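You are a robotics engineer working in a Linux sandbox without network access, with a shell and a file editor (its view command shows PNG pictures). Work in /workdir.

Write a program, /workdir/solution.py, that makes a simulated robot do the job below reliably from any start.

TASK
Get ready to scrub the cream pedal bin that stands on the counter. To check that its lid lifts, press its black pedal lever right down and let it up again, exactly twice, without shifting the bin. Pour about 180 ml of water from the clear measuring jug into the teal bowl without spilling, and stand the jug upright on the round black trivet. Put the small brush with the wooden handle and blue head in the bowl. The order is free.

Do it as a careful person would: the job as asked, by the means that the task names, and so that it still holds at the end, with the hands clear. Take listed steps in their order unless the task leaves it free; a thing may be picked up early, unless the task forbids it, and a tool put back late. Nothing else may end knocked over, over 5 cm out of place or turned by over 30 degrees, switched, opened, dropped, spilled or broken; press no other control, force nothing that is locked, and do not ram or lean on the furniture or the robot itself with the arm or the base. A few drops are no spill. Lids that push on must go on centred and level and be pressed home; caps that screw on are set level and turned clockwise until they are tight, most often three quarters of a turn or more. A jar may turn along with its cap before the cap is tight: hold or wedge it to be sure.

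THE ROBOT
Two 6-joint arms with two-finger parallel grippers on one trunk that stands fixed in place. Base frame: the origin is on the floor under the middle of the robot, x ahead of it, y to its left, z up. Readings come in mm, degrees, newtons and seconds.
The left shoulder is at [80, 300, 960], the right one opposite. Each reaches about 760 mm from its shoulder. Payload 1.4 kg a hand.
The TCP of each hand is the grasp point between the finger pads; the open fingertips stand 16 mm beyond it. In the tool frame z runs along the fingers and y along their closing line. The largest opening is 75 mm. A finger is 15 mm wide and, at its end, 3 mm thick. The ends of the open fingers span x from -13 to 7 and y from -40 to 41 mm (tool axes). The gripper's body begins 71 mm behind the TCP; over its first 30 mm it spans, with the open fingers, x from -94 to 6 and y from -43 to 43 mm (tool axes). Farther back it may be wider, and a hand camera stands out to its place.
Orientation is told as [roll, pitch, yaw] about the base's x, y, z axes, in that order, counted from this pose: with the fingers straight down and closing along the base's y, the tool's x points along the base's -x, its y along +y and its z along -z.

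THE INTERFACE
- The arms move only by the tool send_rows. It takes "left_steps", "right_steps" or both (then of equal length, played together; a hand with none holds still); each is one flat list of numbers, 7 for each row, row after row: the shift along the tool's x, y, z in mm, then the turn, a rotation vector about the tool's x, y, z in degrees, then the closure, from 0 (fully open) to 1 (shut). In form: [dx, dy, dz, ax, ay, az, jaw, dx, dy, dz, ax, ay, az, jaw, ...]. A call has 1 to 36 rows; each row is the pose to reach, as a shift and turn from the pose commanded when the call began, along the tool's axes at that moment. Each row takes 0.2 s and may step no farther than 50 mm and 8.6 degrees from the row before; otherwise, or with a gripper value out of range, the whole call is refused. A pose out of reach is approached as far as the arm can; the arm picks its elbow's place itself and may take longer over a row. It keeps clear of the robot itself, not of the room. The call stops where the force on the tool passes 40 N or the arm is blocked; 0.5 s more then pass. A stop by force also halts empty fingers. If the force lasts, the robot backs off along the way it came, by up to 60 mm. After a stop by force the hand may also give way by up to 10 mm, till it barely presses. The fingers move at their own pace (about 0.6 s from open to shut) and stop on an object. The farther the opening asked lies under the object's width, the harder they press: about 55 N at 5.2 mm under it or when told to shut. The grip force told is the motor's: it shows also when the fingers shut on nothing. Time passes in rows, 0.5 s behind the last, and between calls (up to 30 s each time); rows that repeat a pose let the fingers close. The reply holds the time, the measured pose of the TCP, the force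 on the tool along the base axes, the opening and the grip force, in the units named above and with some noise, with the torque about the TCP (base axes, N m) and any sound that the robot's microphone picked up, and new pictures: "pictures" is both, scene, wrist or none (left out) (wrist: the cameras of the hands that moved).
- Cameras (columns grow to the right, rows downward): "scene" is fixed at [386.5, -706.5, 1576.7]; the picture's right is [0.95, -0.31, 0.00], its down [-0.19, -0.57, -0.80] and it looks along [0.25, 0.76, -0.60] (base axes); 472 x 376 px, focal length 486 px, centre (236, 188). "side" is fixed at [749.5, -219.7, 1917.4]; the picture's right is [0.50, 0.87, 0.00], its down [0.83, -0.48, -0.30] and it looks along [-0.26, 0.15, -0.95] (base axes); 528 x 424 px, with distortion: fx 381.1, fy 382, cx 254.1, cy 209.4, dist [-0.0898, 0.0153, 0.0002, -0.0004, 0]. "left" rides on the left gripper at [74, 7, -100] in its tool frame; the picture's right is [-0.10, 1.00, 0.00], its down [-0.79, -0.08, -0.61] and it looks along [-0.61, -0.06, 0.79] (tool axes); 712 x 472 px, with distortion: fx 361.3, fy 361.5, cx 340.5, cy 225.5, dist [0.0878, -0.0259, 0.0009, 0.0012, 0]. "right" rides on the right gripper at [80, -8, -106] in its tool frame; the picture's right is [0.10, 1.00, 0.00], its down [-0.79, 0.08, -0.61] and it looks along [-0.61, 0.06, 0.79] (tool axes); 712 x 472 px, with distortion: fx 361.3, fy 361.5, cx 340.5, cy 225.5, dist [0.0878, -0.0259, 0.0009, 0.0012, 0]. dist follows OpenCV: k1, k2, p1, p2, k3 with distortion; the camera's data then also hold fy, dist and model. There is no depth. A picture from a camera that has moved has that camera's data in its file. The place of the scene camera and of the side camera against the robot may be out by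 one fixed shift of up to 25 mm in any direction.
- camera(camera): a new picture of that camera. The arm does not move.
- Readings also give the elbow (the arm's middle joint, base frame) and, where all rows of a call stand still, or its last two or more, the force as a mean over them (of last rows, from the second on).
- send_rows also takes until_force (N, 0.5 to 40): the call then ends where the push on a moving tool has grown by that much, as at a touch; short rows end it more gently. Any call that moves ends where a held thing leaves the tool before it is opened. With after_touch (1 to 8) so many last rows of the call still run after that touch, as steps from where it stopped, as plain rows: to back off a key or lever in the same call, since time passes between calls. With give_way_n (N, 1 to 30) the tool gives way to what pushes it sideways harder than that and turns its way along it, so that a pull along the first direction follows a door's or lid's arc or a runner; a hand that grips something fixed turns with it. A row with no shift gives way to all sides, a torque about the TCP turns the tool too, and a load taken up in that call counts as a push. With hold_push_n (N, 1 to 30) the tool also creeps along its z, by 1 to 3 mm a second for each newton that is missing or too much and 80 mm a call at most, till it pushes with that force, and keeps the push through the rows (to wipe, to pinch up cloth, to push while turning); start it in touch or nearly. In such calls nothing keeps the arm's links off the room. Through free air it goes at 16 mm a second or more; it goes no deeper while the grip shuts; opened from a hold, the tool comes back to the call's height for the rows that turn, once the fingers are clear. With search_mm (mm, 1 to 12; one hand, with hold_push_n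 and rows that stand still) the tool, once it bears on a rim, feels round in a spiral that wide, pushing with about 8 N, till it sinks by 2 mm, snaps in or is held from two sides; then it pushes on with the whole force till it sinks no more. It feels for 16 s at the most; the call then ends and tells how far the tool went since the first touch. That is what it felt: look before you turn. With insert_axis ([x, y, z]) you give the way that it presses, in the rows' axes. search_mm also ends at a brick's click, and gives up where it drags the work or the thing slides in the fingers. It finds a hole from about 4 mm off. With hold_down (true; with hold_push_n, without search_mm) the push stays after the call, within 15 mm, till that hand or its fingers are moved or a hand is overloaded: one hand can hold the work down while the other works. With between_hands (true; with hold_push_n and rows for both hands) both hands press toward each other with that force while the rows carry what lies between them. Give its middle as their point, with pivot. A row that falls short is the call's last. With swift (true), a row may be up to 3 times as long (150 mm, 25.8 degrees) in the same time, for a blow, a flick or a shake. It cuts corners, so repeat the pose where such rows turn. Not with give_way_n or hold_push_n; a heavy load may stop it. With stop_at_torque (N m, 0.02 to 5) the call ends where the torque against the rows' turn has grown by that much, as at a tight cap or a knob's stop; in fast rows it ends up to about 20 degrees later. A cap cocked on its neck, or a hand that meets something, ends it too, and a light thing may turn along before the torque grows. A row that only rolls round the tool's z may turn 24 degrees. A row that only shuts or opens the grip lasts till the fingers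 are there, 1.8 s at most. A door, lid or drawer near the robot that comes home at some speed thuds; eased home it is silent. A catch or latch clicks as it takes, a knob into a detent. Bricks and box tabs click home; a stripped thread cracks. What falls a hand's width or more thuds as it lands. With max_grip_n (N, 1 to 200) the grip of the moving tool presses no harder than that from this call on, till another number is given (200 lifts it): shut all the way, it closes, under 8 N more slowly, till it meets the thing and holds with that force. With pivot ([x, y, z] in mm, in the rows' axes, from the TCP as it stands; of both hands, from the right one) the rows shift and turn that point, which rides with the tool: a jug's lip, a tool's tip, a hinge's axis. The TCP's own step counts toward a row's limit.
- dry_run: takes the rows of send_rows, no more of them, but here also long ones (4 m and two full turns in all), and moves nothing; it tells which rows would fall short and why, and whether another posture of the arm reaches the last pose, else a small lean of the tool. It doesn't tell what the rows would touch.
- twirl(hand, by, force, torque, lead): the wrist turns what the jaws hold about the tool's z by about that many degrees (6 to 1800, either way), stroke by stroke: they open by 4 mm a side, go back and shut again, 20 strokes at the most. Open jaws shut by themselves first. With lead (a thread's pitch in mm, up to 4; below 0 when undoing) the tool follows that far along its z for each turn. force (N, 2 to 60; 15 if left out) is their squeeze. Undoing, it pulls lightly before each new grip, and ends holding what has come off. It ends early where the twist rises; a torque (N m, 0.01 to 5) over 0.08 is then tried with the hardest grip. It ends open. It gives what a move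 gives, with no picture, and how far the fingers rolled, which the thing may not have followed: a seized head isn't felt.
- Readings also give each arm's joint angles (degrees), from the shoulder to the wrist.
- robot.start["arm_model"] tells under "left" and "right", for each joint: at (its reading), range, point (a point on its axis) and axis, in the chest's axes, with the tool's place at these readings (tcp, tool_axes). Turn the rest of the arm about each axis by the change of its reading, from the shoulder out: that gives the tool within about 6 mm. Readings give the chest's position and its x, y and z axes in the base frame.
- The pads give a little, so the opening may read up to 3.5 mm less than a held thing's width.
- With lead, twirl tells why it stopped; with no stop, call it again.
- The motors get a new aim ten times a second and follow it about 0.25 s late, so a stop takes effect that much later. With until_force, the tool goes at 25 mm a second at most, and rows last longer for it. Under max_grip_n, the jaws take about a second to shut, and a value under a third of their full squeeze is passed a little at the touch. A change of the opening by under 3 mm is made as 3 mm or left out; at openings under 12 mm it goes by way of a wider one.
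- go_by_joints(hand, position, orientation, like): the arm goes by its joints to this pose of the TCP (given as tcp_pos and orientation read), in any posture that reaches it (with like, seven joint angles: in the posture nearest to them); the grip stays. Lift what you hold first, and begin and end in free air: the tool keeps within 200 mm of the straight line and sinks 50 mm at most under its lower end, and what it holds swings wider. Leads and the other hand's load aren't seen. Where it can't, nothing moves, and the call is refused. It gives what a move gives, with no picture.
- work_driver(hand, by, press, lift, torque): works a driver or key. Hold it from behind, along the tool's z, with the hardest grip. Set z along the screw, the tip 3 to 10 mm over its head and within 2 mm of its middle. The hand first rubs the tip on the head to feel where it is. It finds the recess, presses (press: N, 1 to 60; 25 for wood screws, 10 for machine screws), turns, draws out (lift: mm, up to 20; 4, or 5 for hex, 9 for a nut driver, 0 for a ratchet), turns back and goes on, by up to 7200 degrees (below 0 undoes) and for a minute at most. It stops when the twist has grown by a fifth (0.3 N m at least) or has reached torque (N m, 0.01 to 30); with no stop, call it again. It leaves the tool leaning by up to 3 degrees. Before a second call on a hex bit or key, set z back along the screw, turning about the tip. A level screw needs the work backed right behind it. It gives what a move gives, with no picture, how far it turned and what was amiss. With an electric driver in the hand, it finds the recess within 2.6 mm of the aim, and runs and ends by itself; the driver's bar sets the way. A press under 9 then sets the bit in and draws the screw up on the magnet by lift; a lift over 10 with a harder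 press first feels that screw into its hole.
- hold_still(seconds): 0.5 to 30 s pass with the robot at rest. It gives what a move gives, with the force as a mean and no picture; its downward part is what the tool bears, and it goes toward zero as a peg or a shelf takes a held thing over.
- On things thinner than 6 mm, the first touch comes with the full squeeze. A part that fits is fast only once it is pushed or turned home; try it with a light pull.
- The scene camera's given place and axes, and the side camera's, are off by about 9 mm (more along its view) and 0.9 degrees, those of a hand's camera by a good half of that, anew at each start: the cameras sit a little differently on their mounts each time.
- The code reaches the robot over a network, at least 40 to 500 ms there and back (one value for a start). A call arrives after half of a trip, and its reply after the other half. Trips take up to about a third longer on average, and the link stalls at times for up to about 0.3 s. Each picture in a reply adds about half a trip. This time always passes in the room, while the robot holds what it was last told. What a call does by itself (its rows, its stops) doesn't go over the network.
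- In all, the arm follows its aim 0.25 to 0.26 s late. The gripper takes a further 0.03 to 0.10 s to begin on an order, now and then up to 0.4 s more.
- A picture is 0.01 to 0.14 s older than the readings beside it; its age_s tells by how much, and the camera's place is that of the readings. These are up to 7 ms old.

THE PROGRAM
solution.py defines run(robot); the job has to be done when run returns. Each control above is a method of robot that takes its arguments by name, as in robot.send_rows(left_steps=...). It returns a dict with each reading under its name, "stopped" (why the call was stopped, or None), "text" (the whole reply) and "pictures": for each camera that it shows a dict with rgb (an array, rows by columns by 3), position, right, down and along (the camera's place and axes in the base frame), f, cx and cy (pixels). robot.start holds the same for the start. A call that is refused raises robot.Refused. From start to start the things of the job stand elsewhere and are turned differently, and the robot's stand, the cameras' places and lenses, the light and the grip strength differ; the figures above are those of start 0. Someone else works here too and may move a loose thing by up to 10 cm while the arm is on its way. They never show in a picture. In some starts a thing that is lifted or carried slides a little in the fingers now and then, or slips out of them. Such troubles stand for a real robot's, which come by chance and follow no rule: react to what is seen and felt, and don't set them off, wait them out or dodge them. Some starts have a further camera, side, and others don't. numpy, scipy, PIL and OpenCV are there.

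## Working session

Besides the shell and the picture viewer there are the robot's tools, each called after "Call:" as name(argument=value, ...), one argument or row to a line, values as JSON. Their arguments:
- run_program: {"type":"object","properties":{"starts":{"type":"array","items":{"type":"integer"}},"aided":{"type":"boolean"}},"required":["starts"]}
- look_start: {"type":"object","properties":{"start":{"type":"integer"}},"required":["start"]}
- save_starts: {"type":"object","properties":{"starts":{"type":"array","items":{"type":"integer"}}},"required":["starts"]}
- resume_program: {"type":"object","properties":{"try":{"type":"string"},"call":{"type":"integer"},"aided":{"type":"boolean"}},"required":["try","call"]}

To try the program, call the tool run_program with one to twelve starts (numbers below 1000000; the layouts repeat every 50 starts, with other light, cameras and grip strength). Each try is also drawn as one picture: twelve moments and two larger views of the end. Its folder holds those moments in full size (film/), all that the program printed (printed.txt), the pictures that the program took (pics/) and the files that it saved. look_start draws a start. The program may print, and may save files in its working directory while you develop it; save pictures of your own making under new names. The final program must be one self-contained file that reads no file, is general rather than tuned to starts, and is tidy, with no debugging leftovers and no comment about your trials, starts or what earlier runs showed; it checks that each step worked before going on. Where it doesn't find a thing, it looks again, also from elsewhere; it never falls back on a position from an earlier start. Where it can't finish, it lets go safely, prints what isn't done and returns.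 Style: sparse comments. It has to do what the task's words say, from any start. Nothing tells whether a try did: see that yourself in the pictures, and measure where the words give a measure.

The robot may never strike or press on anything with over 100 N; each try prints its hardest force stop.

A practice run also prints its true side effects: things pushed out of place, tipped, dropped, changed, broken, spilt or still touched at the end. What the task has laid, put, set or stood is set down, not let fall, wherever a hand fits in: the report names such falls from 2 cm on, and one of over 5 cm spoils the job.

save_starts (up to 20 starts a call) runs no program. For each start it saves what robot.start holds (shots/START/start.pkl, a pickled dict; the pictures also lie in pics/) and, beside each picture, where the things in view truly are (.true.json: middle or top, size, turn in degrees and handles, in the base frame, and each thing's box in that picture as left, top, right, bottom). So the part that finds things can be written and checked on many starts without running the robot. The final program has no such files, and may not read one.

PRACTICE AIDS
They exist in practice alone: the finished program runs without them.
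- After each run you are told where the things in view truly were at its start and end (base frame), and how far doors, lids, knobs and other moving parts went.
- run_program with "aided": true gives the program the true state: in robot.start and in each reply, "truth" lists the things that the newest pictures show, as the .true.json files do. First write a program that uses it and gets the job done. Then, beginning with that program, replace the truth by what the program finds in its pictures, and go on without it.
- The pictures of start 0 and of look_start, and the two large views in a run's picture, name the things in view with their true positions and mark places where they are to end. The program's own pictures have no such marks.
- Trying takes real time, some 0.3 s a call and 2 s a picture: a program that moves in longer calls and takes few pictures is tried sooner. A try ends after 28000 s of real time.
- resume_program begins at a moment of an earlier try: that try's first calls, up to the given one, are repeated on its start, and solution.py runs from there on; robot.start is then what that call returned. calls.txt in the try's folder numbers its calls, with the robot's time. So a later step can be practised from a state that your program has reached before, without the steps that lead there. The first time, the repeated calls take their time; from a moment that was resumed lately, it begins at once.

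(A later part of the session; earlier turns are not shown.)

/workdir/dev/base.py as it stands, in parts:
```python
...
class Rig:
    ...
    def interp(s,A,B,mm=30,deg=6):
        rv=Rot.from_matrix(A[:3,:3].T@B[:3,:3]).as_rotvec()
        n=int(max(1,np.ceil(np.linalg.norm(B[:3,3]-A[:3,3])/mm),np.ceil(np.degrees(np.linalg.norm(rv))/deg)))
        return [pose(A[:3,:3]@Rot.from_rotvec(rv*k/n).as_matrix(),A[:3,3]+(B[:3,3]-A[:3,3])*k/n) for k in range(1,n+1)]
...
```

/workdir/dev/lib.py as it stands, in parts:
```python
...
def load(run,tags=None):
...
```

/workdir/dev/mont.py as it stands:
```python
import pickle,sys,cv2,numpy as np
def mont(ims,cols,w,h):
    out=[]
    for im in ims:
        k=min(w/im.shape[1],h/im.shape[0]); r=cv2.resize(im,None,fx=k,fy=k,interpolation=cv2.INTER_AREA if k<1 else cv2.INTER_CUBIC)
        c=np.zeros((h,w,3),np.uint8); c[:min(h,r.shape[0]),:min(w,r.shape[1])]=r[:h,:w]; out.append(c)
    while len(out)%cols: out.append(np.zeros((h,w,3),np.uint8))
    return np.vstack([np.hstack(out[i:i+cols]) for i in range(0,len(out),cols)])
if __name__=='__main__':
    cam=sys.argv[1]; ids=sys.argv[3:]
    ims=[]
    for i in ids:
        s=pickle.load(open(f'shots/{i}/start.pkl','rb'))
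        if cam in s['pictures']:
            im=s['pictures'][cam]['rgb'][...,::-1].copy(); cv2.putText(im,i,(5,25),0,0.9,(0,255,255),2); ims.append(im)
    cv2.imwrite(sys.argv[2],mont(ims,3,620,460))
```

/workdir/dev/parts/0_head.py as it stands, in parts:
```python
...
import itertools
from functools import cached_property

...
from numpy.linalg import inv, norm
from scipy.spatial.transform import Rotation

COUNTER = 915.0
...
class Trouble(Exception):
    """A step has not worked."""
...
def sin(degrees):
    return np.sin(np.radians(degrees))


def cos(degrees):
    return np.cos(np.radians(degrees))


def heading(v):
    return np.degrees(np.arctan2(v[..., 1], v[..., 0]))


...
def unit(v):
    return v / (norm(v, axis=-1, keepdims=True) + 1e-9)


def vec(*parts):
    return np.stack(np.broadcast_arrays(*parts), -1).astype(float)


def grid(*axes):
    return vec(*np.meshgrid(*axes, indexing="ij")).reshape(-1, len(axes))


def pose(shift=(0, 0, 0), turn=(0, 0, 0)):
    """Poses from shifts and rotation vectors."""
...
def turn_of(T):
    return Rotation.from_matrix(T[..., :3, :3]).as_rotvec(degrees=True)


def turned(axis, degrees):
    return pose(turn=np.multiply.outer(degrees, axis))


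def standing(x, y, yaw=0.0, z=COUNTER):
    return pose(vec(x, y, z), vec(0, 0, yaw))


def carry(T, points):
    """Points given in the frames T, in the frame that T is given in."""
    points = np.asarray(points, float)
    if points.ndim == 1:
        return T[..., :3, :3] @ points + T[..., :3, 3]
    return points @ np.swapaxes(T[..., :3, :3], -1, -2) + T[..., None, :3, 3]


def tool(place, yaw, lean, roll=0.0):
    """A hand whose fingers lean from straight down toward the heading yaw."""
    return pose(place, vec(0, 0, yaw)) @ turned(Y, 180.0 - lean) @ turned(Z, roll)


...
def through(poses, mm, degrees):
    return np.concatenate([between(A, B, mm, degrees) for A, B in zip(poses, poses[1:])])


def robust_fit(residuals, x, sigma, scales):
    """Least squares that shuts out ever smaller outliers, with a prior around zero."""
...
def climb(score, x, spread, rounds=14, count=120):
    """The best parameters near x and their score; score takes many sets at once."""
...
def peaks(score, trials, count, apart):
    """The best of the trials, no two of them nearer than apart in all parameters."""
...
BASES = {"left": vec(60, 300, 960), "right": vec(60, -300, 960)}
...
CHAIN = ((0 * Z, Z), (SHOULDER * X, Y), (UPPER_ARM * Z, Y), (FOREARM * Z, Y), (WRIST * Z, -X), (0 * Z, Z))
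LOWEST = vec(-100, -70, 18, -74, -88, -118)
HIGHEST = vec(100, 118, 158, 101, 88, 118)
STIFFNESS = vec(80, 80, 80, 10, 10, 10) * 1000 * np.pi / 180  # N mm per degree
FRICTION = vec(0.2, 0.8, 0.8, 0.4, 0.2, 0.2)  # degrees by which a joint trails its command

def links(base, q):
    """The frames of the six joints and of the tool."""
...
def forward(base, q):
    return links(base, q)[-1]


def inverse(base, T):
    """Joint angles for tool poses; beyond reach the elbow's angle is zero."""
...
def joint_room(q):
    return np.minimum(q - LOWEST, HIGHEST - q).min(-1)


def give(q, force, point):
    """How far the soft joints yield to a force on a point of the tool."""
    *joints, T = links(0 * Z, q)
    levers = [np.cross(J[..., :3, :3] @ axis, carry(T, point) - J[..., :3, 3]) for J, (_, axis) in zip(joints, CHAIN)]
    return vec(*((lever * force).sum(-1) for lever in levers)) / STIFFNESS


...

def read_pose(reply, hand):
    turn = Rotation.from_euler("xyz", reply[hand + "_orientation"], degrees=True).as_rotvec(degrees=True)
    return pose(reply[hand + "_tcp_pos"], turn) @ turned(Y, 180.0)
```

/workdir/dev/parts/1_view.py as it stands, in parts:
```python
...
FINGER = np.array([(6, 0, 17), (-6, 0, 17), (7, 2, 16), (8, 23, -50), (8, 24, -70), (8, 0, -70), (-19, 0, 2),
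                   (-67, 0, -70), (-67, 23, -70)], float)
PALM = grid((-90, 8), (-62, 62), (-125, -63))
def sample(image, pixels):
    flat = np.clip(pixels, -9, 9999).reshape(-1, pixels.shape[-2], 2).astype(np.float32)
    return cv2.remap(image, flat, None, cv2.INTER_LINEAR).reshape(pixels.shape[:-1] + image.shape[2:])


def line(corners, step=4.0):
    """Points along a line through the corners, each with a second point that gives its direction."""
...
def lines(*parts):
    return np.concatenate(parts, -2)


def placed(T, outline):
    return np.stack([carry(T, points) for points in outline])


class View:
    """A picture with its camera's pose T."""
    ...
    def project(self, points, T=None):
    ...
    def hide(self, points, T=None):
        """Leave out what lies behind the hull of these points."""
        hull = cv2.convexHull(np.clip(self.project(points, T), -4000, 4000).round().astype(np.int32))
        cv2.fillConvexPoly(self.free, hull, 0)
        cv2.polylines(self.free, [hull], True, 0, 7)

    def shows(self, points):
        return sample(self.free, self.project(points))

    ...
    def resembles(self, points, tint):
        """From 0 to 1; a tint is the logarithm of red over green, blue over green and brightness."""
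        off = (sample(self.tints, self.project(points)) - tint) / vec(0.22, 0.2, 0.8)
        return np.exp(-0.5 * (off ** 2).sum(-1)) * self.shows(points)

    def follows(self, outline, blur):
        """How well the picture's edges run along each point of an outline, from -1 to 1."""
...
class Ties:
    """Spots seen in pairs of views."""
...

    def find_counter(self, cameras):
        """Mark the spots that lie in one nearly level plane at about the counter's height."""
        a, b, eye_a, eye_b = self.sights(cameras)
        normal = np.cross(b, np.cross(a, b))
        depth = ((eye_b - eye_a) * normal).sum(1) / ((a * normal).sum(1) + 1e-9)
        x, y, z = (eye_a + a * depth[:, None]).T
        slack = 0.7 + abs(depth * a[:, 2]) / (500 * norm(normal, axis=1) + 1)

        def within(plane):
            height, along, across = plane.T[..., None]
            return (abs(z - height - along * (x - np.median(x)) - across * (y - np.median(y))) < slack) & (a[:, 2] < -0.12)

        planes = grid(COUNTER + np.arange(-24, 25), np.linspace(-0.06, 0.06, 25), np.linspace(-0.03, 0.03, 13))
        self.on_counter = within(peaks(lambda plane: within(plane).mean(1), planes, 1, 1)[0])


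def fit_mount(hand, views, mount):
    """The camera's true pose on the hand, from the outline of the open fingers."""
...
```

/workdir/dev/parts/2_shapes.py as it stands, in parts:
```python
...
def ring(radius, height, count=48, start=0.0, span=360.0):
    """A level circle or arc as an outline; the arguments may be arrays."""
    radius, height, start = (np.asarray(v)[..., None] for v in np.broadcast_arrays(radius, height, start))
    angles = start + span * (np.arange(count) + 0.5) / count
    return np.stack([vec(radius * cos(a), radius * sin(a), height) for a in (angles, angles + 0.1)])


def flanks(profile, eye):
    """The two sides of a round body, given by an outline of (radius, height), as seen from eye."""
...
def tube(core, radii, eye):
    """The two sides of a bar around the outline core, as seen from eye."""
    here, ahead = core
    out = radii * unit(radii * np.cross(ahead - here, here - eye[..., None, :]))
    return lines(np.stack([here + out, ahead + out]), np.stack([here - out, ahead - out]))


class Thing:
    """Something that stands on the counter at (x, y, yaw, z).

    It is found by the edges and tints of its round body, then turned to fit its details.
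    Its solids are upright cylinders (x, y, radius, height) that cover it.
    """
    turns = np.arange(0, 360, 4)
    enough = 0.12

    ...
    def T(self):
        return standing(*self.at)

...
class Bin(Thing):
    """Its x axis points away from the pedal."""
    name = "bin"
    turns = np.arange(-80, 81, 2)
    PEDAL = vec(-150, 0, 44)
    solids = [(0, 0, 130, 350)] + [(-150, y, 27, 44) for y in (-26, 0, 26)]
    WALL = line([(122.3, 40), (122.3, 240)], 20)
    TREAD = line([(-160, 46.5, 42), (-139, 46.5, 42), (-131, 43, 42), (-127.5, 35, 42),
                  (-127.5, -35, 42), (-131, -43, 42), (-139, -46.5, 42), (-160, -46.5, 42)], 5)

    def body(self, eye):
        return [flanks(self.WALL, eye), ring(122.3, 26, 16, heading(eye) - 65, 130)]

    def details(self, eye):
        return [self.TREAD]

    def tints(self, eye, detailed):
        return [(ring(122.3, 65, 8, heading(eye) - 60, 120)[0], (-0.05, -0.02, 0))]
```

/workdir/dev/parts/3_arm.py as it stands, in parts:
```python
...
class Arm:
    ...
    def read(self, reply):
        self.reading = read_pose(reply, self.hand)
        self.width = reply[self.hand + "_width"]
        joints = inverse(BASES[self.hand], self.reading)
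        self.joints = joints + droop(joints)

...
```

View /workdir/view/a.png

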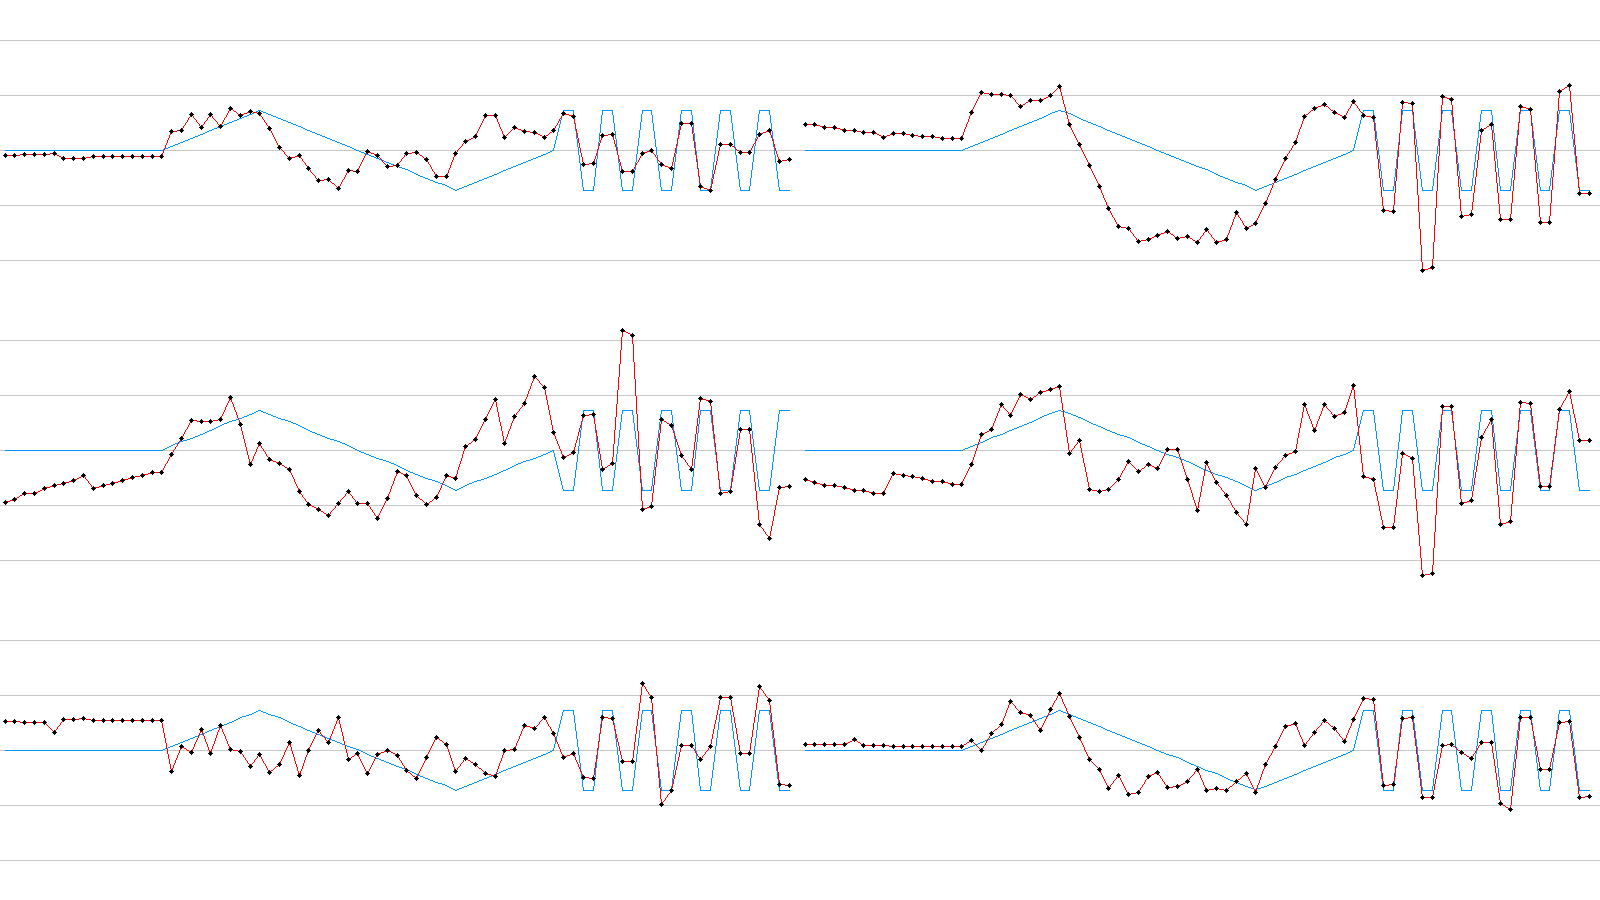

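```bash
cd /workdir/dev && python3 - <<'E'
s=open('parts/0_head.py').read()
s=s.replace("FRICTION = vec(0.2, 0.8, 0.8, 0.4, 0.2, 0.2)","FRICTION = vec(0.15, 0.45, 0.35, 0.25, 0.1, 0.2)")
a=s.index('def give('); b=s.index('def read_pose')
s=s[:a]+'''def give(base, q, load):
    """How far the soft joints yield; load tells a force and where it acts from the tool's pose."""
    *joints, T = links(base, q)
    force, at = load(T)
    levers = [np.cross(J[..., :3, :3] @ axis, at - J[..., :3, 3]) for J, (_, axis) in zip(joints, CHAIN)]
    return vec(*((lever * force).sum(-1) for lever in levers)) / STIFFNESS


def droop(q):
    """What the hand's own weight adds to the joints' angles, unseen by the motors."""
    return vec(0, 1.7, -1.4, 0.9, 0.3, 0) * give(0 * Z, q, lambda T: (-Z, carry(T, (-44, 0, -110))))


'''+s[b:]
open('parts/0_head.py','w').write(s)
E
cat > t20.py <<'E'
from lib import *
np.set_printoptions(precision=2)
g=grid(np.arange(-56,60,8),np.arange(-56,60,8),np.arange(4,145,4)); g=g[norm(g[:,:2],axis=1)<46.5+.0828*g[:,2]]
hold=inv(tool((-96,7,81),-90,68)); B=BASES['right']; A=[];Yy=[]
for tag,r,c in pickle.load(open('../runs/006_start0/log.pkl','rb')):
    if 'left_tcp_pos' in r: last=r
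    if 'side' in r['pictures'] and (tag in('lifted','over','up','above') or tag[0]=='p'):
        q=inverse(B,read_pose(last,'right')); d=q-inverse(B,c['right']); j=[x for x in r['truth'] if x['name']=='measuring jug'][0]; th=j.get('tilt',0)
        ml=30 if tag in('up','above') else np.interp(th,[63,67,70,73,76,79,82],[255,190,155,115,85,50,30])
        P=carry(forward(B,q)@hold,g); cw=P[np.argsort(P[:,2])[:int(ml/.256)]].mean(0)
        w=give(B,q,lambda T:(-Z*ml*.0098,cw)); k=give(B,q,lambda T:(-Z,carry(T@hold,(-6,0,65))))
        print(tag,th,d,w+1.3*k,j.get('foot_top_z')); A.append(np.c_[w,k]); Yy.append(d)
print(np.linalg.lstsq(np.vstack(A),np.concatenate(Yy))[0])
E
python3 t20.py
```

```text
lifted 7 [-0.08  2.4   0.97  1.83 -0.19 -0.49] [ 0.    1.74  1.26  4.58 -0.78 -1.86] [910.0, 1077.0]
over 9 [-0.28  2.55  0.94  3.86 -1.87 -1.58] [ 0.    1.57  1.19  4.06 -1.09 -1.81] [921.0, 1092.0]
p55 58 [-0.45  0.61  0.11  3.32 -0.13  0.68] [0.   1.58 1.22 4.26 0.49 0.01] [920.0, 1150.0]
p58 61 [-0.48  0.38  0.35  2.77  0.05  0.67] [0.   1.58 1.22 4.25 0.51 0.1 ] [924.0, 1152.0]
p61 64 [-0.48  0.05  0.43  2.8   0.12  0.82] [0.   1.51 1.16 4.04 0.5  0.2 ] [929.0, 1153.0]
p64 67 [-0.44 -0.25  1.04  2.09  0.3   0.54] [0.   1.31 1.   3.47 0.44 0.28] [934.0, 1155.0]
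p67 70 [-0.36 -0.39  0.94  2.71  0.37  0.84] [0.   1.16 0.89 3.04 0.41 0.34] [939.0, 1156.0]
p70 73 [-0.37 -0.09  0.54  2.81  0.43  0.99] [0.   1.   0.76 2.57 0.35 0.36] [944.0, 1157.0]
p73 76 [-0.33 -0.08  0.6   2.7   0.52  0.72] [0.   0.88 0.66 2.22 0.3  0.39] [949.0, 1157.0]
p76 79 [-0.2   0.01  0.52  2.72  0.29  0.88] [0.   0.74 0.55 1.82 0.24 0.37] [954.0, 1157.0]
p79 82 [-0.21  0.05  0.74  2.16  0.29  0.87] [0.   0.66 0.49 1.6  0.19 0.36] [960.0, 1156.0]
up 5 [ 0.03  1.06  0.3   2.18 -1.21 -1.36] [ 0.    0.67  0.52  1.82 -0.4  -0.76] [953.0, 1115.0]
above 3 [ 0.13  0.64 -0.58  2.71 -0.65 -0.67] [ 0.    0.54  0.49  1.68 -0.48 -0.77] [931.0, 1086.0]
[0.2  1.99]
```

```bash
cd /workdir/dev && python3 - <<'E'
s=open('parts/2_shapes.py').read()
a=s.index('class Thing:')
s=s[:a]+'''def balls(points, radius):
    return np.concatenate([points, np.full(points.shape[:-1] + (1,), radius)], -1)


def carry_balls(T, local):
    centres = carry(T, local[:, :3])
    return vec(*np.moveaxis(centres, -1, 0), local[:, 3])


class Thing:
    """Something with the pose T, its origin on the counter when it stands there.

    It is found by the edges and tints of its round body, then turned to fit its details.
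    Its solids are upright cylinders (x, y, radius, height) that cover it. A good view
    shows its marks from about the distance and elevation that vantage gives.
    """
    turns = np.arange(0, 360, 4)
    doubt = vec(2, 2, 0.2, 0, 0, 1.5)
    enough = 0.17

    def __init__(self):
        self.T, self.views = None, []

    @property
    def place(self):
        return self.T[:3, 3]

    def details(self, eye):
        return []

    def tints(self, eye, detailed):
        return []

    def evidence(self, views, T, blur, detailed=True):
        """The mean support in the views for each part, where the thing has the poses T."""
        support = seen = 0
        for view in views:
            eye = carry(inv(T), view.eye)
            outlines = [placed(T, part) for part in self.body(eye) + (self.details(eye) if detailed else [])]
            patches = [(carry(T, points), tint) for points, tint in self.tints(eye, detailed)]
            support = support + vec(*(view.follows(part, blur).mean(-1) for part in outlines),
                                    *(0.4 * view.resembles(*patch).mean(-1) for patch in patches))
            seen = seen + vec(*(view.shows(part[0]).mean(-1) for part in outlines + patches))
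        return support / (seen + 0.1 * len(views))

    def refine(self, views, T, doubt=None, about=None):
        """The best pose near T and its score; doubt tells the likely shifts and turns in the frame about."""
        about, x = T if about is None else about, np.zeros(6)

        def moved(x):
            return about @ pose(x[..., :3], x[..., 3:]) @ inv(about) @ T

        for blur in (2.0, 0.7):
            spread = blur * (self.doubt if doubt is None else doubt) + 1e-6
            x, score = climb(lambda y: self.evidence(views, moved(y), blur).mean(-1)
                             - 0.0005 * (((y - x) / spread) ** 2).sum(1), x, spread, 9, 72)
        return moved(x), score

    def search(self, views, places, z=COUNTER):
        """The best pose over the places (x, y) and its score."""
        def body_fit(x):
            return self.evidence(views, standing(*x.T, 0, z), 3.0, False).mean(-1)

        fits = []
        for place in peaks(body_fit, places, 3, 25):
            turned_round = standing(*climb(body_fit, place, (4, 4), 3, 40)[0], self.turns, z)
            fits.append(self.refine(views, turned_round[self.evidence(views, turned_round, 2.0).mean(-1).argmax()]))
        return max(fits, key=lambda fit: fit[1])


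class Vessel(Thing):
    """Its inside is given as radii at heights."""

    def water(self, views, T, arc):
        """The ml that it holds by its waterline, or None; arc is how much of the line's far side shows."""
        heights = np.arange(self.HEIGHTS[0], self.HEIGHTS[-1] - 12, 0.1)
        radii = np.interp(heights, self.HEIGHTS, self.RADII)
        volumes = np.cumsum(np.pi * radii ** 2 * 0.1) / 1000
        support = seen = 0
        for view in views:
            waterline = placed(T, ring(radii, heights, 60, heading(-carry(inv(T), view.eye)) - arc / 2, arc))
            support, seen = support + view.follows(waterline, 0.7).mean(1), seen + view.shows(waterline[0]).mean(1)
        support = support / (seen + 0.15 * len(views)) * (volumes > 60)
        note("water", self.name, volumes[support.argmax()], heights[support.argmax()], support.max())
        return volumes[support.argmax()] if support.max() > 0.2 else None


class Bowl(Vessel):
    name = "bowl"
    turns = np.zeros(1)
    doubt = vec(2, 2, 0.5, 0, 0, 0)
    solids = [(0, 0, 79, 67)]
    marks = np.r_[ring(77, 66, 8)[0], ring(45, 50, 6)[0]]
    vantage = (250, 36)
    OUTSIDE = line([(62.8, 28), (67.9, 36), (71.7, 44), (74.4, 52), (76.6, 59)])
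    HEIGHTS = (7, 8, 10, 14, 20, 28, 34, 44, 58, 66)
    RADII = (0, 22, 31, 40, 49, 57.5, 62, 67.7, 72.7, 75.3)

    def body(self, eye):
        return [tube(ring(77.4, 65.5), 1.1, eye), flanks(self.OUTSIDE, eye)]

    def tints(self, eye, detailed):
        return [(ring(74, 52, 7, heading(eye) - 60, 120)[0], (-0.53, 0.18, -0.4)),
                (ring(72, 56, 7, heading(eye) + 120, 120)[0], (-0.15, -0.13, 0))]


class Jug(Vessel):
    """Its x axis runs from the handle to the spout."""
    name = "jug"
    enough = 0.15
    widths = (5, 14)
    LIP = vec(72, 0, 145)
    solids = [(0, 0, 60, 145), (55, 0, 18, 145), (-72, 0, 13, 139), (-91, 0, 13, 139)]
    marks = np.r_[grid((-50, 0, 50), 0, (5, 40, 140)), grid(-96, 0, (35, 65, 95, 130))]
    skin = balls(np.vstack([marks, LIP] + [ring(48 + z / 12, z, 16, -11.25)[0] for z in np.linspace(0, 145, 7)]), 1)
    vantage = (280, 20)
    OUTSIDE = line([(48.5, 6), (59.4, 138)], 8)
    HANDLE = line([(-61, 0, 133), *((-76 - 20 * sin(a), 0, 113 + 20 * cos(a)) for a in range(0, 91, 15)), (-96, 0, 34)], 6)
    HEIGHTS, RADII = (2, 145), (46.7, 58.5)
    INSIDE = np.array([p for p in grid(*[np.arange(-55, 60, 10)] * 2, np.arange(7, 145, 10)) if norm(p[:2]) < 46.5 + p[2] / 12])

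    def __init__(self):
        super().__init__()
        self.ml = None

    def body(self, eye):
        return [flanks(self.OUTSIDE, eye), ring(59.6, 144.8, 24, heading(eye)), ring(47.7, 3, 12, heading(eye) - 75, 150)]

    def details(self, eye):
        return [tube(self.HANDLE, vec(5, 10, 5), eye)]

    def weight(self, T):
        """In newtons, with where it acts."""
        ml = np.minimum(self.ml, np.interp(tilt_of(T), TILTS, KEPT))[..., None]
        cells = carry(T, self.INSIDE)
        wet = 0.0098 * (cells[..., 2].argsort().argsort() < ml)[..., None]
        newtons = 1.5 + wet.sum(-2)
        return newtons, (1.5 * carry(T, (-6, 0, 65)) + (wet * cells).sum(-2)) / newtons


# The ml that stay in the jug at each tilt.
TILTS = (0, 40, 55, 63, 67, 70, 73, 76, 79, 82, 90)
KEPT = (1200, 720, 410, 250, 195, 155, 118, 85, 54, 30, 0)


class Trivet(Thing):
    name = "trivet"
    turns = np.arange(0, 180, 4)
    doubt = vec(2, 2, 0, 0, 0, 1.5)
    TOP = COUNTER + 18
    solids = [(0, 0, 90, 18)]
    marks = np.r_[ring(84, 19, 10)[0], ring(35, 19, 4)[0]]
    vantage = (300, 36)
    BARS = lines(*(line([(-x, y, 14.5), (x, y, 14.5)], 25) for y in range(-60, 61, 20) for x in [(76 ** 2 - y ** 2) ** 0.5]))

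    def body(self, eye):
        return [tube(ring(84, 14.5, 24), 4.2, eye)]

    def details(self, eye):
        return [tube(self.BARS, 3.6, eye)]

    def tints(self, eye, detailed):
        return [(ring(84, 17, 12)[0], (0.12, -0.06, -1))]


class Brush(Thing):
    """Its origin lies in the head, and its x axis points away from the handle."""
    name = "brush"
    doubt = vec(2, 2, 0.5, 0, 0.2, 1.2)
    widths = (11, 27)
    TIP = vec(27, 0, 0)
    solids = [(x, 0, 22 if x > -40 else 14, 12) for x in range(-168, 20, 20)]
    marks = grid(np.linspace(-175, 20, 14), 0, 12)
    skin = balls(np.r_[grid(np.arange(-175, -30, 12), 0, 6), grid((-25, 0, 22), (-13, 13), 6)], 6)
    vantage = (250, 40)
    SIDES = lines(*(line([(-172, 9.3 * s, 6), (-105, 9.3 * s, 6), (-42, 12.4 * s, 6)], 8) for s in (1, -1)))
    ENDS = lines(line([(-175, -8.5, 6), (-180, -5, 6), (-181.5, 0, 6), (-180, 5, 6), (-175, 8.5, 6)], 3),
                 line([(-30.5, -11, 8), (-30.5, -4, 9.6), (-30.5, 4, 9.6), (-30.5, 11, 8)], 2))

    def body(self, eye):
        return []

    def details(self, eye):
        return [self.SIDES, self.ENDS]

    def tints(self, eye, detailed):
        blue, wood = (-0.05, 0.32, -0.9), (0.3, -0.36, -0.3)
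        if not detailed:
            return [(ring(11, 9, 6)[0], blue)]
        return [(grid((-25, -10, 5, 20), (-12, 12), 9), blue), (grid(np.arange(-170, -30, 19), (-4, 4), 8), wood)]

    def weight(self, T):
        return 0.25, carry(T, (-70, 0, 5))


class Bin(Thing):
    """Its x axis points away from the pedal."""
    name = "bin"
    turns = np.arange(-80, 81, 2)
    doubt = vec(2, 2, 0.2, 0, 0, 0.7)
    PEDAL = vec(-150, 0, 44)
    solids = [(0, 0, 130, 350)] + [(-150, y, 27, 44) for y in (-26, 0, 26)]
    marks = np.r_[grid((-170, -130), (-45, 0, 45), 44), ring(123, 30, 6, 110, 140)[0], grid(-40, (-118, 118), 90)]
    vantage = (330, 25)
'''+s[s.index("    WALL = line"):]
open('parts/2_shapes.py','w').write(s)
s=open('parts/0_head.py').read()
s=s.replace('''def turned(''','''def tilt_of(T):
    return np.degrees(np.arccos(np.clip(T[..., 2, 2], -1, 1)))


def turned(''')
open('parts/0_head.py','w').write(s)
E
cat > parts/3_arm.py <<'E'


# -------------------------------------------------------------------- arms

OPEN = 75.0
JOINT_DOUBT = vec(0.6, 0.6, 0.6, 2.0, 2.0, 4.0)
BASE_DOUBT = vec(4, 4, 2)
PLAY = vec(0.2, 0.12, 0.12, 0.2, 0.2, 0.3)

# Balls (x, y, z, radius) that cover a shut finger and the rest of the hand, in the tool frame.
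FINGER_BALLS = np.array([(0, 1, 11, 6), (-5, 0, -4, 11), (-14, 0, -24, 18), (-11, 7, -54, 20), (-40, 6, -50, 20),
                         (-72, 6, -58, 20)], float)
HAND_BALLS = np.array([(-22, 16, -88, 29), (-22, -16, -88, 29), (-66, 16, -88, 29), (-66, -16, -88, 29),
                       (-44, 0, -128, 38), (-44, 0, -166, 40), (-96, 0, -166, 38),
                       (86, 0, -116, 16), (55, 0, -125, 18), (20, 0, -130, 20)], float)


def no_load(T):
    return 0 * Z, T[..., :3, 3]


class Arm:
    """One arm, steered by its true joint angles: its sag and friction are allowed for."""

    def __init__(self, robot, hand):
        self.robot, self.hand = robot, hand
        self.side = 1 if hand == "left" else -1
        self.base, self.offset = BASES[hand], np.zeros(6)
        self.trim, self.sense = np.zeros(6), np.zeros(6)
        self.opening, self.load = OPEN, no_load
        self.held = self.hold = self.blank = None
        self.read(robot.start)
        self.sent, self.aim = self.reading, self.q
        self.mount = self.given_mount = inv(self.reading) @ View(robot.start["pictures"][hand]).T

    def read(self, reply):
        self.reading = read_pose(reply, self.hand)
        self.width = reply[self.hand + "_width"]

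    @property
    def joints(self):
        motors = inverse(BASES[self.hand], self.reading)
        return motors + droop(motors)

    @property
    def q(self):
        return self.joints + self.offset

    @property
    def T(self):
        return forward(self.base, self.q)

    @property
    def goal(self):
        return forward(self.base, self.aim)

    def solve(self, T):
        return inverse(self.base, T)

    def balls(self, q, opening=None):
        _, upper, fore, wrist, _, _, T = links(self.base, q)
        finger = FINGER_BALLS + vec(0, (self.width if opening is None else opening) / 2, 0, 0)
        parts = [(T, finger), (T, finger * vec(1, -1, 1, 1)), (T, HAND_BALLS), (wrist, balls(grid(0, 0, (0, 40)), 42)),
                 (fore, balls(grid(-30, 0, (10, 70, 130, 190)), 50)), (upper, balls(grid(0, 0, (140, 200)), 40))]
        if self.held:
            parts.append((T @ self.hold, self.held.skin))
        return np.concatenate([carry_balls(*part) for part in parts], -2)

    def play(self, way, **options):
        """Go through these joint angles, a row each."""
        leads = []
        for q in way:
            self.sense = np.clip(self.sense + (q - self.aim) / 0.4, -1, 1)
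            self.trim = self.trim * np.exp(-abs(q - self.aim).max() / 60)
            self.aim = q
            leads.append(self.trim + FRICTION * self.sense)
        orders = way - self.offset - droop(way) - give(self.base, way, self.load) + leads
        poses = list(forward(BASES[self.hand], orders))
        poses = through([self.sent] + poses + poses[-1:], 48, 8.3)
        for part in np.array_split(poses, -(-len(poses) // 36)):
            steps = inv(self.sent) @ part
            rows = np.c_[steps[:, :3, 3], turn_of(steps), np.full(len(part), 1 - self.opening / OPEN)]
            reply = self.robot.send_rows(**{self.hand + "_steps": rows.ravel().tolist()}, **options)
            self.read(reply)
            self.sent = part[-1]
            if reply["stopped"]:
                self.sent, self.aim = self.reading, self.q
                raise Trouble(f"the {self.hand} arm stopped: {reply['stopped']}")
        if self.held and self.width < 2.5:
            raise Trouble(f"the {self.held.name} slipped from the fingers")

    def stay(self, rows=1, **options):
        self.play(np.tile(self.aim, (rows, 1)), **options)

    def move(self, *poses, mm=25, degrees=5):
        """Go along straight lines."""
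        way = self.solve(through([self.goal, *poses], mm, degrees))
        if joint_room(way[-1]) < -8:
            raise Trouble(f"the {self.hand} arm cannot reach far enough")
        self.play(way)

    def settle(self, mm=2.0, degrees=0.7):
        """Trim the orders until the arm stands where it is aimed."""
        for _ in range(7):
            miss = inv(self.goal) @ self.T
            if norm(miss[:3, 3]) < mm and norm(turn_of(miss)) < degrees:
                break
            lead = FRICTION * self.sense + 0.8 * (self.aim - self.q)
            self.sense = np.clip(lead / FRICTION, -1, 1)
            self.trim = np.clip(self.trim + lead - FRICTION * self.sense, -2.5, 2.5)
            self.stay()

    def grip(self, opening, **options):
        self.opening = opening
        self.stay(6, **options)

    def picture(self):
        view = View(self.robot.camera(camera=self.hand)["pictures"][self.hand])
        self.reading = view.T @ inv(self.given_mount)
        view.arm, view.joints, view.width = self, self.joints, self.width
        return view

    def adopt(self, view):
        """Give a picture of this arm its true mount, and leave the hand out of it."""
        view.T = forward(self.base, view.joints + self.offset) @ self.mount
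        view.hide(PALM, self.mount)
        for side in (1, -1):
            view.hide((FINGER + view.width / 2 * Y) * vec(1, side, 1), self.mount)


def apartness(a, b):
    return norm(a.eye - b.eye) + 400 * norm(a.T[:3, 2] - b.T[:3, 2]) + 1e3 * (norm(a.eye - b.eye) < 12)


def calibrate(arms, views):
    """Find the errors of the arms' readings, and the views' true poses, from spots that the views share."""
    which = np.array([arms.index(view.arm) for view in views])
    joints, mounts = np.array([v.joints for v in views]), np.array([v.arm.mount for v in views])
    bases = np.array([BASES[arm.hand] for arm in arms])
    apart = np.array([[apartness(a, b) for a in views] for b in views])
    ties = Ties(views, sorted({(min(a, b), max(a, b)) for a in range(len(views)) for b in np.argsort(apart[a])[:5]}))
    if len(ties.rays) < 100:
        raise Trouble("the hands' cameras show too little to steer by")

    def cameras(x):
        errors, play = x[:18].reshape(2, 9)[which], x[18:].reshape(-1, 6)
        return forward(bases[which] + errors[:, 6:], joints + errors[:, :6] + play) @ mounts

    sigma = np.r_[np.tile(np.r_[JOINT_DOUBT, BASE_DOUBT], 2), np.tile(PLAY, len(views))]
    x = robust_fit(lambda x: ties.errors(cameras(x)), 0 * sigma, sigma, (60, 20, 6, 2, 1))
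    for scales in ((20, 5, 2, 1), (2, 1, 1)):
        ties.find_counter(cameras(x))
        x = robust_fit(lambda x: ties.errors(cameras(x)), x, sigma, scales)
    for arm, base, errors in zip(arms, bases, x[:18].reshape(2, 9)):
        arm.aim = arm.aim + errors[:6] - arm.offset
        arm.offset, arm.base = errors[:6], base + errors[6:]
    for view, T in zip(views, cameras(x)):
        view.T = T
    note("calibrate", x[:9], x[9:18], len(ties.rays), ties.on_counter.sum())


def relocate(view, known):
    """Correct the pose of a new view, and its arm's offsets, by the known views; tell whether that worked."""
    arm = view.arm
    near = sorted(known, key=lambda other: apartness(view, other))[:5]
    ties = Ties([view] + near, [(0, k + 1) for k in range(len(near))])
    if len(ties.rays) < 50:
        note("relocate: few", len(ties.rays))
        return False

    def cameras(x):
        return np.array([forward(arm.base, view.joints + arm.offset + x) @ arm.mount] + [other.T for other in near])

    x = robust_fit(lambda x: ties.errors(cameras(x)), np.zeros(6), 1.5 * PLAY, (10, 4, 2, 1, 1))
    ties.find_counter(cameras(x), 3)
    x = robust_fit(lambda x: ties.errors(cameras(x)), x, 1.5 * PLAY, (2, 1, 1))
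    note("relocate", arm.hand, x, len(ties.rays), ties.on_counter.sum(), np.median(abs(ties.errors(cameras(x)))), (cameras(x)[0] - view.T)[:3, 3])
    if np.median(abs(ties.errors(cameras(x)))) > 0.8 or abs(x / PLAY).max() > 8:
        return False
    view.T = cameras(x)[0]
    arm.offset = arm.offset + 0.7 * x
    return True
E
python3 - <<'E'
s=open('/workdir/dev/parts/1_view.py').read()
s=s.replace("def find_counter(self, cameras):","def find_counter(self, cameras, doubt=24):")
s=s.replace("planes = grid(COUNTER + np.arange(-24, 25), np.linspace(-0.06, 0.06, 25), np.linspace(-0.03, 0.03, 13))","planes = grid(*(np.arange(-n, n + 1) for n in (doubt, doubt // 2, doubt // 4))) / vec(1, 400, 400) + COUNTER * X")
open('/workdir/dev/parts/1_view.py','w').write(s)
E
cat > parts/4_scene.py <<'E'


# --------------------------------------------------- looking and moving about

# Place, yaw, lean and roll of the left hand, short of the counter; the right hand mirrors them.
SURVEY = (((290, 300, 1100), 0, 25, 0), ((280, 330, 1050), -20, 36, 15), ((280, 190, 1140), -8, 33, -15),
          ((290, 90, 1080), 18, 36, 0), ((280, 0, 1080), -15, 31, -20))
PARKED = vec(35, -20, 80, 85, 0, 0)
WORKTOP = grid(np.arange(300, 860, 9), np.arange(-520, 560, 9))


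def outside(centres, solids):
    """How far points lie from the nearest of the upright cylinders (x, y, radius, top)."""
    if not len(solids):
        return np.full(centres.shape[:-1], 1e3)
    x, y, z = np.moveaxis(centres[..., None].astype(np.float32), -2, 0)
    at_x, at_y, radius, top = np.array(solids, np.float32).T
    beside, above = np.hypot(x - at_x, y - at_y) - radius, z - top
    return np.where((beside > 0) & (above > 0), np.hypot(beside, above), np.maximum(beside, above)).min(-1)


def gaps(mine, theirs):
    """How far each of the balls mine lies from the nearest of theirs."""
    between_centres = cdist(mine.reshape(-1, 4)[:, :3], theirs[:, :3]) - theirs[:, 3]
    return between_centres.min(1).reshape(mine.shape[:-1]) - mine[..., 3]


class Scene:
    """The arms, and what is known of the things around them."""

    def __init__(self, robot):
        self.robot = robot
        self.arms = [Arm(robot, hand) for hand in BASES]
        self.things = self.bin, self.bowl, self.trivet, self.brush, self.jug = Bin(), Bowl(), Trivet(), Brush(), Jug()
        self.known = []
        self.random = np.random.default_rng(0)

    def other(self, arm):
        return self.arms[arm is self.arms[0]]

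    def solids(self, skip=()):
        skip = [*skip] + [arm.held for arm in self.arms]
        return [(*top[:2], radius, top[2]) for thing in self.things if thing.T is not None and thing not in skip
                for x, y, radius, height in thing.solids for top in [carry(thing.T, (x, y, height))]]

    def bulk(self, arm):
        """Balls that cover an arm as it stands, with what it holds."""
        cover = arm.balls(arm.q)
        if arm.held is self.jug:
            cover = np.r_[cover[cover[:, 3] > 1], carry_balls(arm.T @ arm.hold, balls(grid(0, 0, (30, 72, 115)), 66))]
        return cover

    def room(self, cover, skip=(), floor=COUNTER):
        """The least gap between each set of balls and the counter or the things on it."""
        return (np.minimum(outside(cover[..., :3], self.solids(skip)), cover[..., 2] - floor) - cover[..., 3]).min(-1)

    def clearance(self, arm, q, floor=COUNTER):
        cover = arm.balls(q)
        return np.minimum(self.room(cover, floor=floor), gaps(cover, self.bulk(self.other(arm))).min(-1) - 10)

    def route(self, arm, goal):
        """A clear way to the joint angles goal, or None; a held thing goes along straight lines."""
        def way_by(stops, pace):
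            if arm.held:
                return arm.solve(through(list(forward(arm.base, np.array(stops))), 12 * pace, 3 * pace))
            return np.concatenate([np.linspace(a, b, int(abs((b - a) * vec(1.4, 1.4, 1.2, 1, 1, 1)).max() / 6 / pace) + 2)[1:]
                                   for a, b in zip(stops, stops[1:])])

        ends = np.array([arm.aim, goal])
        end_places, end_room = forward(arm.base, ends)[:, :3, 3], self.clearance(arm, ends)

        def lack(way):
            from_ends = cdist(forward(arm.base, way)[:, :3, 3], end_places)
            wanted = np.minimum((end_room - 4 + 0.1 * from_ends).min(1), 14 if arm.held else 25)
            return max((wanted - self.clearance(arm, way)).max(), min(0, joint_room(ends).min()) - 2 - joint_room(way).min())

        for trial in range(250):
            reach = 20 + 0.6 * trial
            shifts = self.random.normal(vec(-0.3, 0, 0.5) * reach, 0.6 * reach, (2, 3))
            shares = np.sort(self.random.random(2))[:, None]
            vias = arm.solve(pose(shifts) @ forward(arm.base, ends[0] + (shares.round() if arm.held else shares) * (goal - ends[0])))
            stops = [ends[0], *(vias if arm.held else vias.clip(LOWEST, HIGHEST))[:min(trial, 1 + trial % 2)], goal]
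            if lack(way_by(stops, 3)) <= 0 and lack(way_by(stops, 0.7)) <= 0:
                note("route", arm.hand, trial, end_room)
                return way_by(stops, 1)
        return None

    def travel(self, arm, goal):
        self.make_way(arm, goal)
        way = self.route(arm, goal)
        if way is None and self.park(self.other(arm)):
            way = self.route(arm, goal)
        if way is None:
            raise Trouble(f"the {arm.hand} arm finds no clear way")
        arm.play(way)

    def park(self, arm):
        way = None if arm.held else self.route(arm, PARKED * vec(arm.side, 1, 1, 1, 1, 1))
        if way is not None:
            arm.play(way)
        return way is not None

    def make_way(self, arm, way):
        if gaps(arm.balls(way), self.bulk(self.other(arm))).min() < 35:
            self.park(self.other(arm))

    def look(self, arm):
        """A new view from where the arm stands."""
        view = arm.picture()
        arm.adopt(view)
        other = self.other(arm)
        for *centre, radius in other.balls(other.q):
            if radius > 6 and carry(inv(view.T), centre)[2] > radius:
                view.hide(centre + radius * unit(grid(*[(-1, 0, 1)] * 3)))
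        if arm.held is not self.jug and relocate(view, self.known):
            self.known.append(view)
        return view

    def look_at(self, thing, T, earlier=(), prefer=None, keep_off=None):
        """Take a free hand to a good new view of a thing that is thought to have the pose T."""
        marks, (distance, elevation) = carry(T, thing.marks), thing.vantage
        yaw, down, far, raised = grid(np.arange(-90, 91, 10), np.arange(14, 50, 7), (0.9, 1.1, 1.35, 1.7, 2.1), (-6, 6, 17)).T
        eyes = marks.mean(0) - distance * far[:, None] * vec(cos(down) * cos(yaw), cos(down) * sin(yaw), -sin(down))
        merit = -0.6 * abs(np.log(far)) - abs(down - elevation) / 70
        for view in earlier:
            merit -= 0.7 * np.exp(-(norm(eyes - view.eye, axis=1) / 110) ** 2)
        options = []
        for arm in (arm for arm in self.arms if not arm.held):
            poses = tool(0 * eyes, yaw, 52.4 - down + raised)
            poses[:, :3, 3] = eyes - (poses @ arm.mount)[:, :3, 3]
            q = arm.solve(poses)
            able = np.flatnonzero(joint_room(q) > 2)
            able = able[self.clearance(arm, q[able], COUNTER + 35) > 32]
            if not len(able):
                continue
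            sights = marks + np.linspace(0.03, 0.8, 10)[:, None, None, None] * (eyes[able, None] - marks)
            clear = np.minimum(outside(sights, self.solids([thing])), gaps(balls(sights, 0), self.bulk(self.other(arm)))) > 0
            shown = clear.all(0) * sample(arm.blank.free, arm.blank.project(marks, poses[able] @ arm.mount))
            total = merit[able] + 1.5 * shown.mean(1) - abs(q[able] - arm.aim).max(1) / 500 + 0.3 * (arm is prefer)
            if keep_off is not None:
                total -= 0.25 * (gaps(arm.balls(q[able]), keep_off).min(1) < 45)
            options.append((total.max(), arm, q[able[total.argmax()]], shown[total.argmax()].mean(), able[total.argmax()]))
        if not options:
            raise Trouble(f"no hand can look at the {thing.name}")
        _, arm, goal, shown, k = max(options, key=lambda option: option[0])
        note("look_at", thing.name, arm.hand, shown, yaw[k], down[k], far[k], raised[k])
        if abs(goal - arm.aim).max() > 2:
            arm.opening = OPEN
            self.travel(arm, goal)
        return self.look(arm)

    def survey(self):
        """Raise the hands, calibrate them on views of the counter and find the things roughly."""
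        for arm in self.arms:
            arm.move(pose((-10, 0, max(0, COUNTER + 55 - arm.T[2, 3]))) @ arm.T, self.survey_poses(arm)[0])
        for arm in self.arms:
            views = []
            for T in self.survey_poses(arm):
                arm.move(T)
                views.append(arm.picture())
            arm.move(self.survey_poses(arm)[0])
            arm.mount, arm.blank = fit_mount(arm.hand, views, arm.given_mount), views[0]
            for view in views:
                arm.adopt(view)
            self.known += views
        calibrate(self.arms, self.known)
        for thing in self.things:
            T, score = thing.search(self.known, WORKTOP)
            note("survey", thing.name, T, score)
            thing.T = T if score > thing.enough else None
        for thing in self.things:
            if thing.T is None:
                with suppress(Trouble):
                    self.find(thing)

    def find(self, thing, count=2, z=COUNTER, **wishes):
        """Look where a thing is now: first where it was, then ever more widely and from elsewhere."""
        views, around = [], standing(550, 0) if thing.T is None else thing.T
        for attempt in range(5):
            aside = pose(self.random.normal(0, 45 * max(0, attempt - 1), 3) * vec(0.5, 1, 0))
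            for _ in range(count if attempt == 0 else 2):
                views.append(self.look_at(thing, aside @ around, views, **wishes))
            near = norm(WORKTOP - around[:2, 3], axis=1) < (150 if attempt < 2 and thing.T is not None else 2000)
            T, score = thing.search(views[-4:], WORKTOP[near], z)
            note("find", thing.name, T, score, thing.evidence(views[-4:], T, 0.7))
            if score > thing.enough:
                moved = norm(carry(T, thing.marks) - carry(around, thing.marks), axis=1).min() > 25
                thing.T, thing.views, around = T, views[-4:], T
                if not moved or attempt == 4:
                    return
        raise Trouble(f"the {thing.name} is not to be seen")

    def confirm(self, thing, arm):
        """Check from where the arm stands that a thing has stayed put, and sharpen its pose."""
        view = self.look(arm)
        T, score = thing.refine([view], thing.T)
        shift = norm(carry(T, thing.marks) - carry(thing.T, thing.marks), axis=1).max()
        note("confirm", thing.name, T, score, shift, thing.evidence([view], T, 0.7))
        if score < 0.8 * thing.enough or shift > 14:
            raise Trouble(f"the {thing.name} is no longer where it was")
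        return view, T
E
sed -i 's/^from functools import cached_property/from contextlib import suppress\nfrom functools import cached_property/; s/^from scipy.spatial.transform/from scipy.spatial.distance import cdist\nfrom scipy.spatial.transform/; /^import itertools/d' parts/0_head.py
```

```text
(no output)
```

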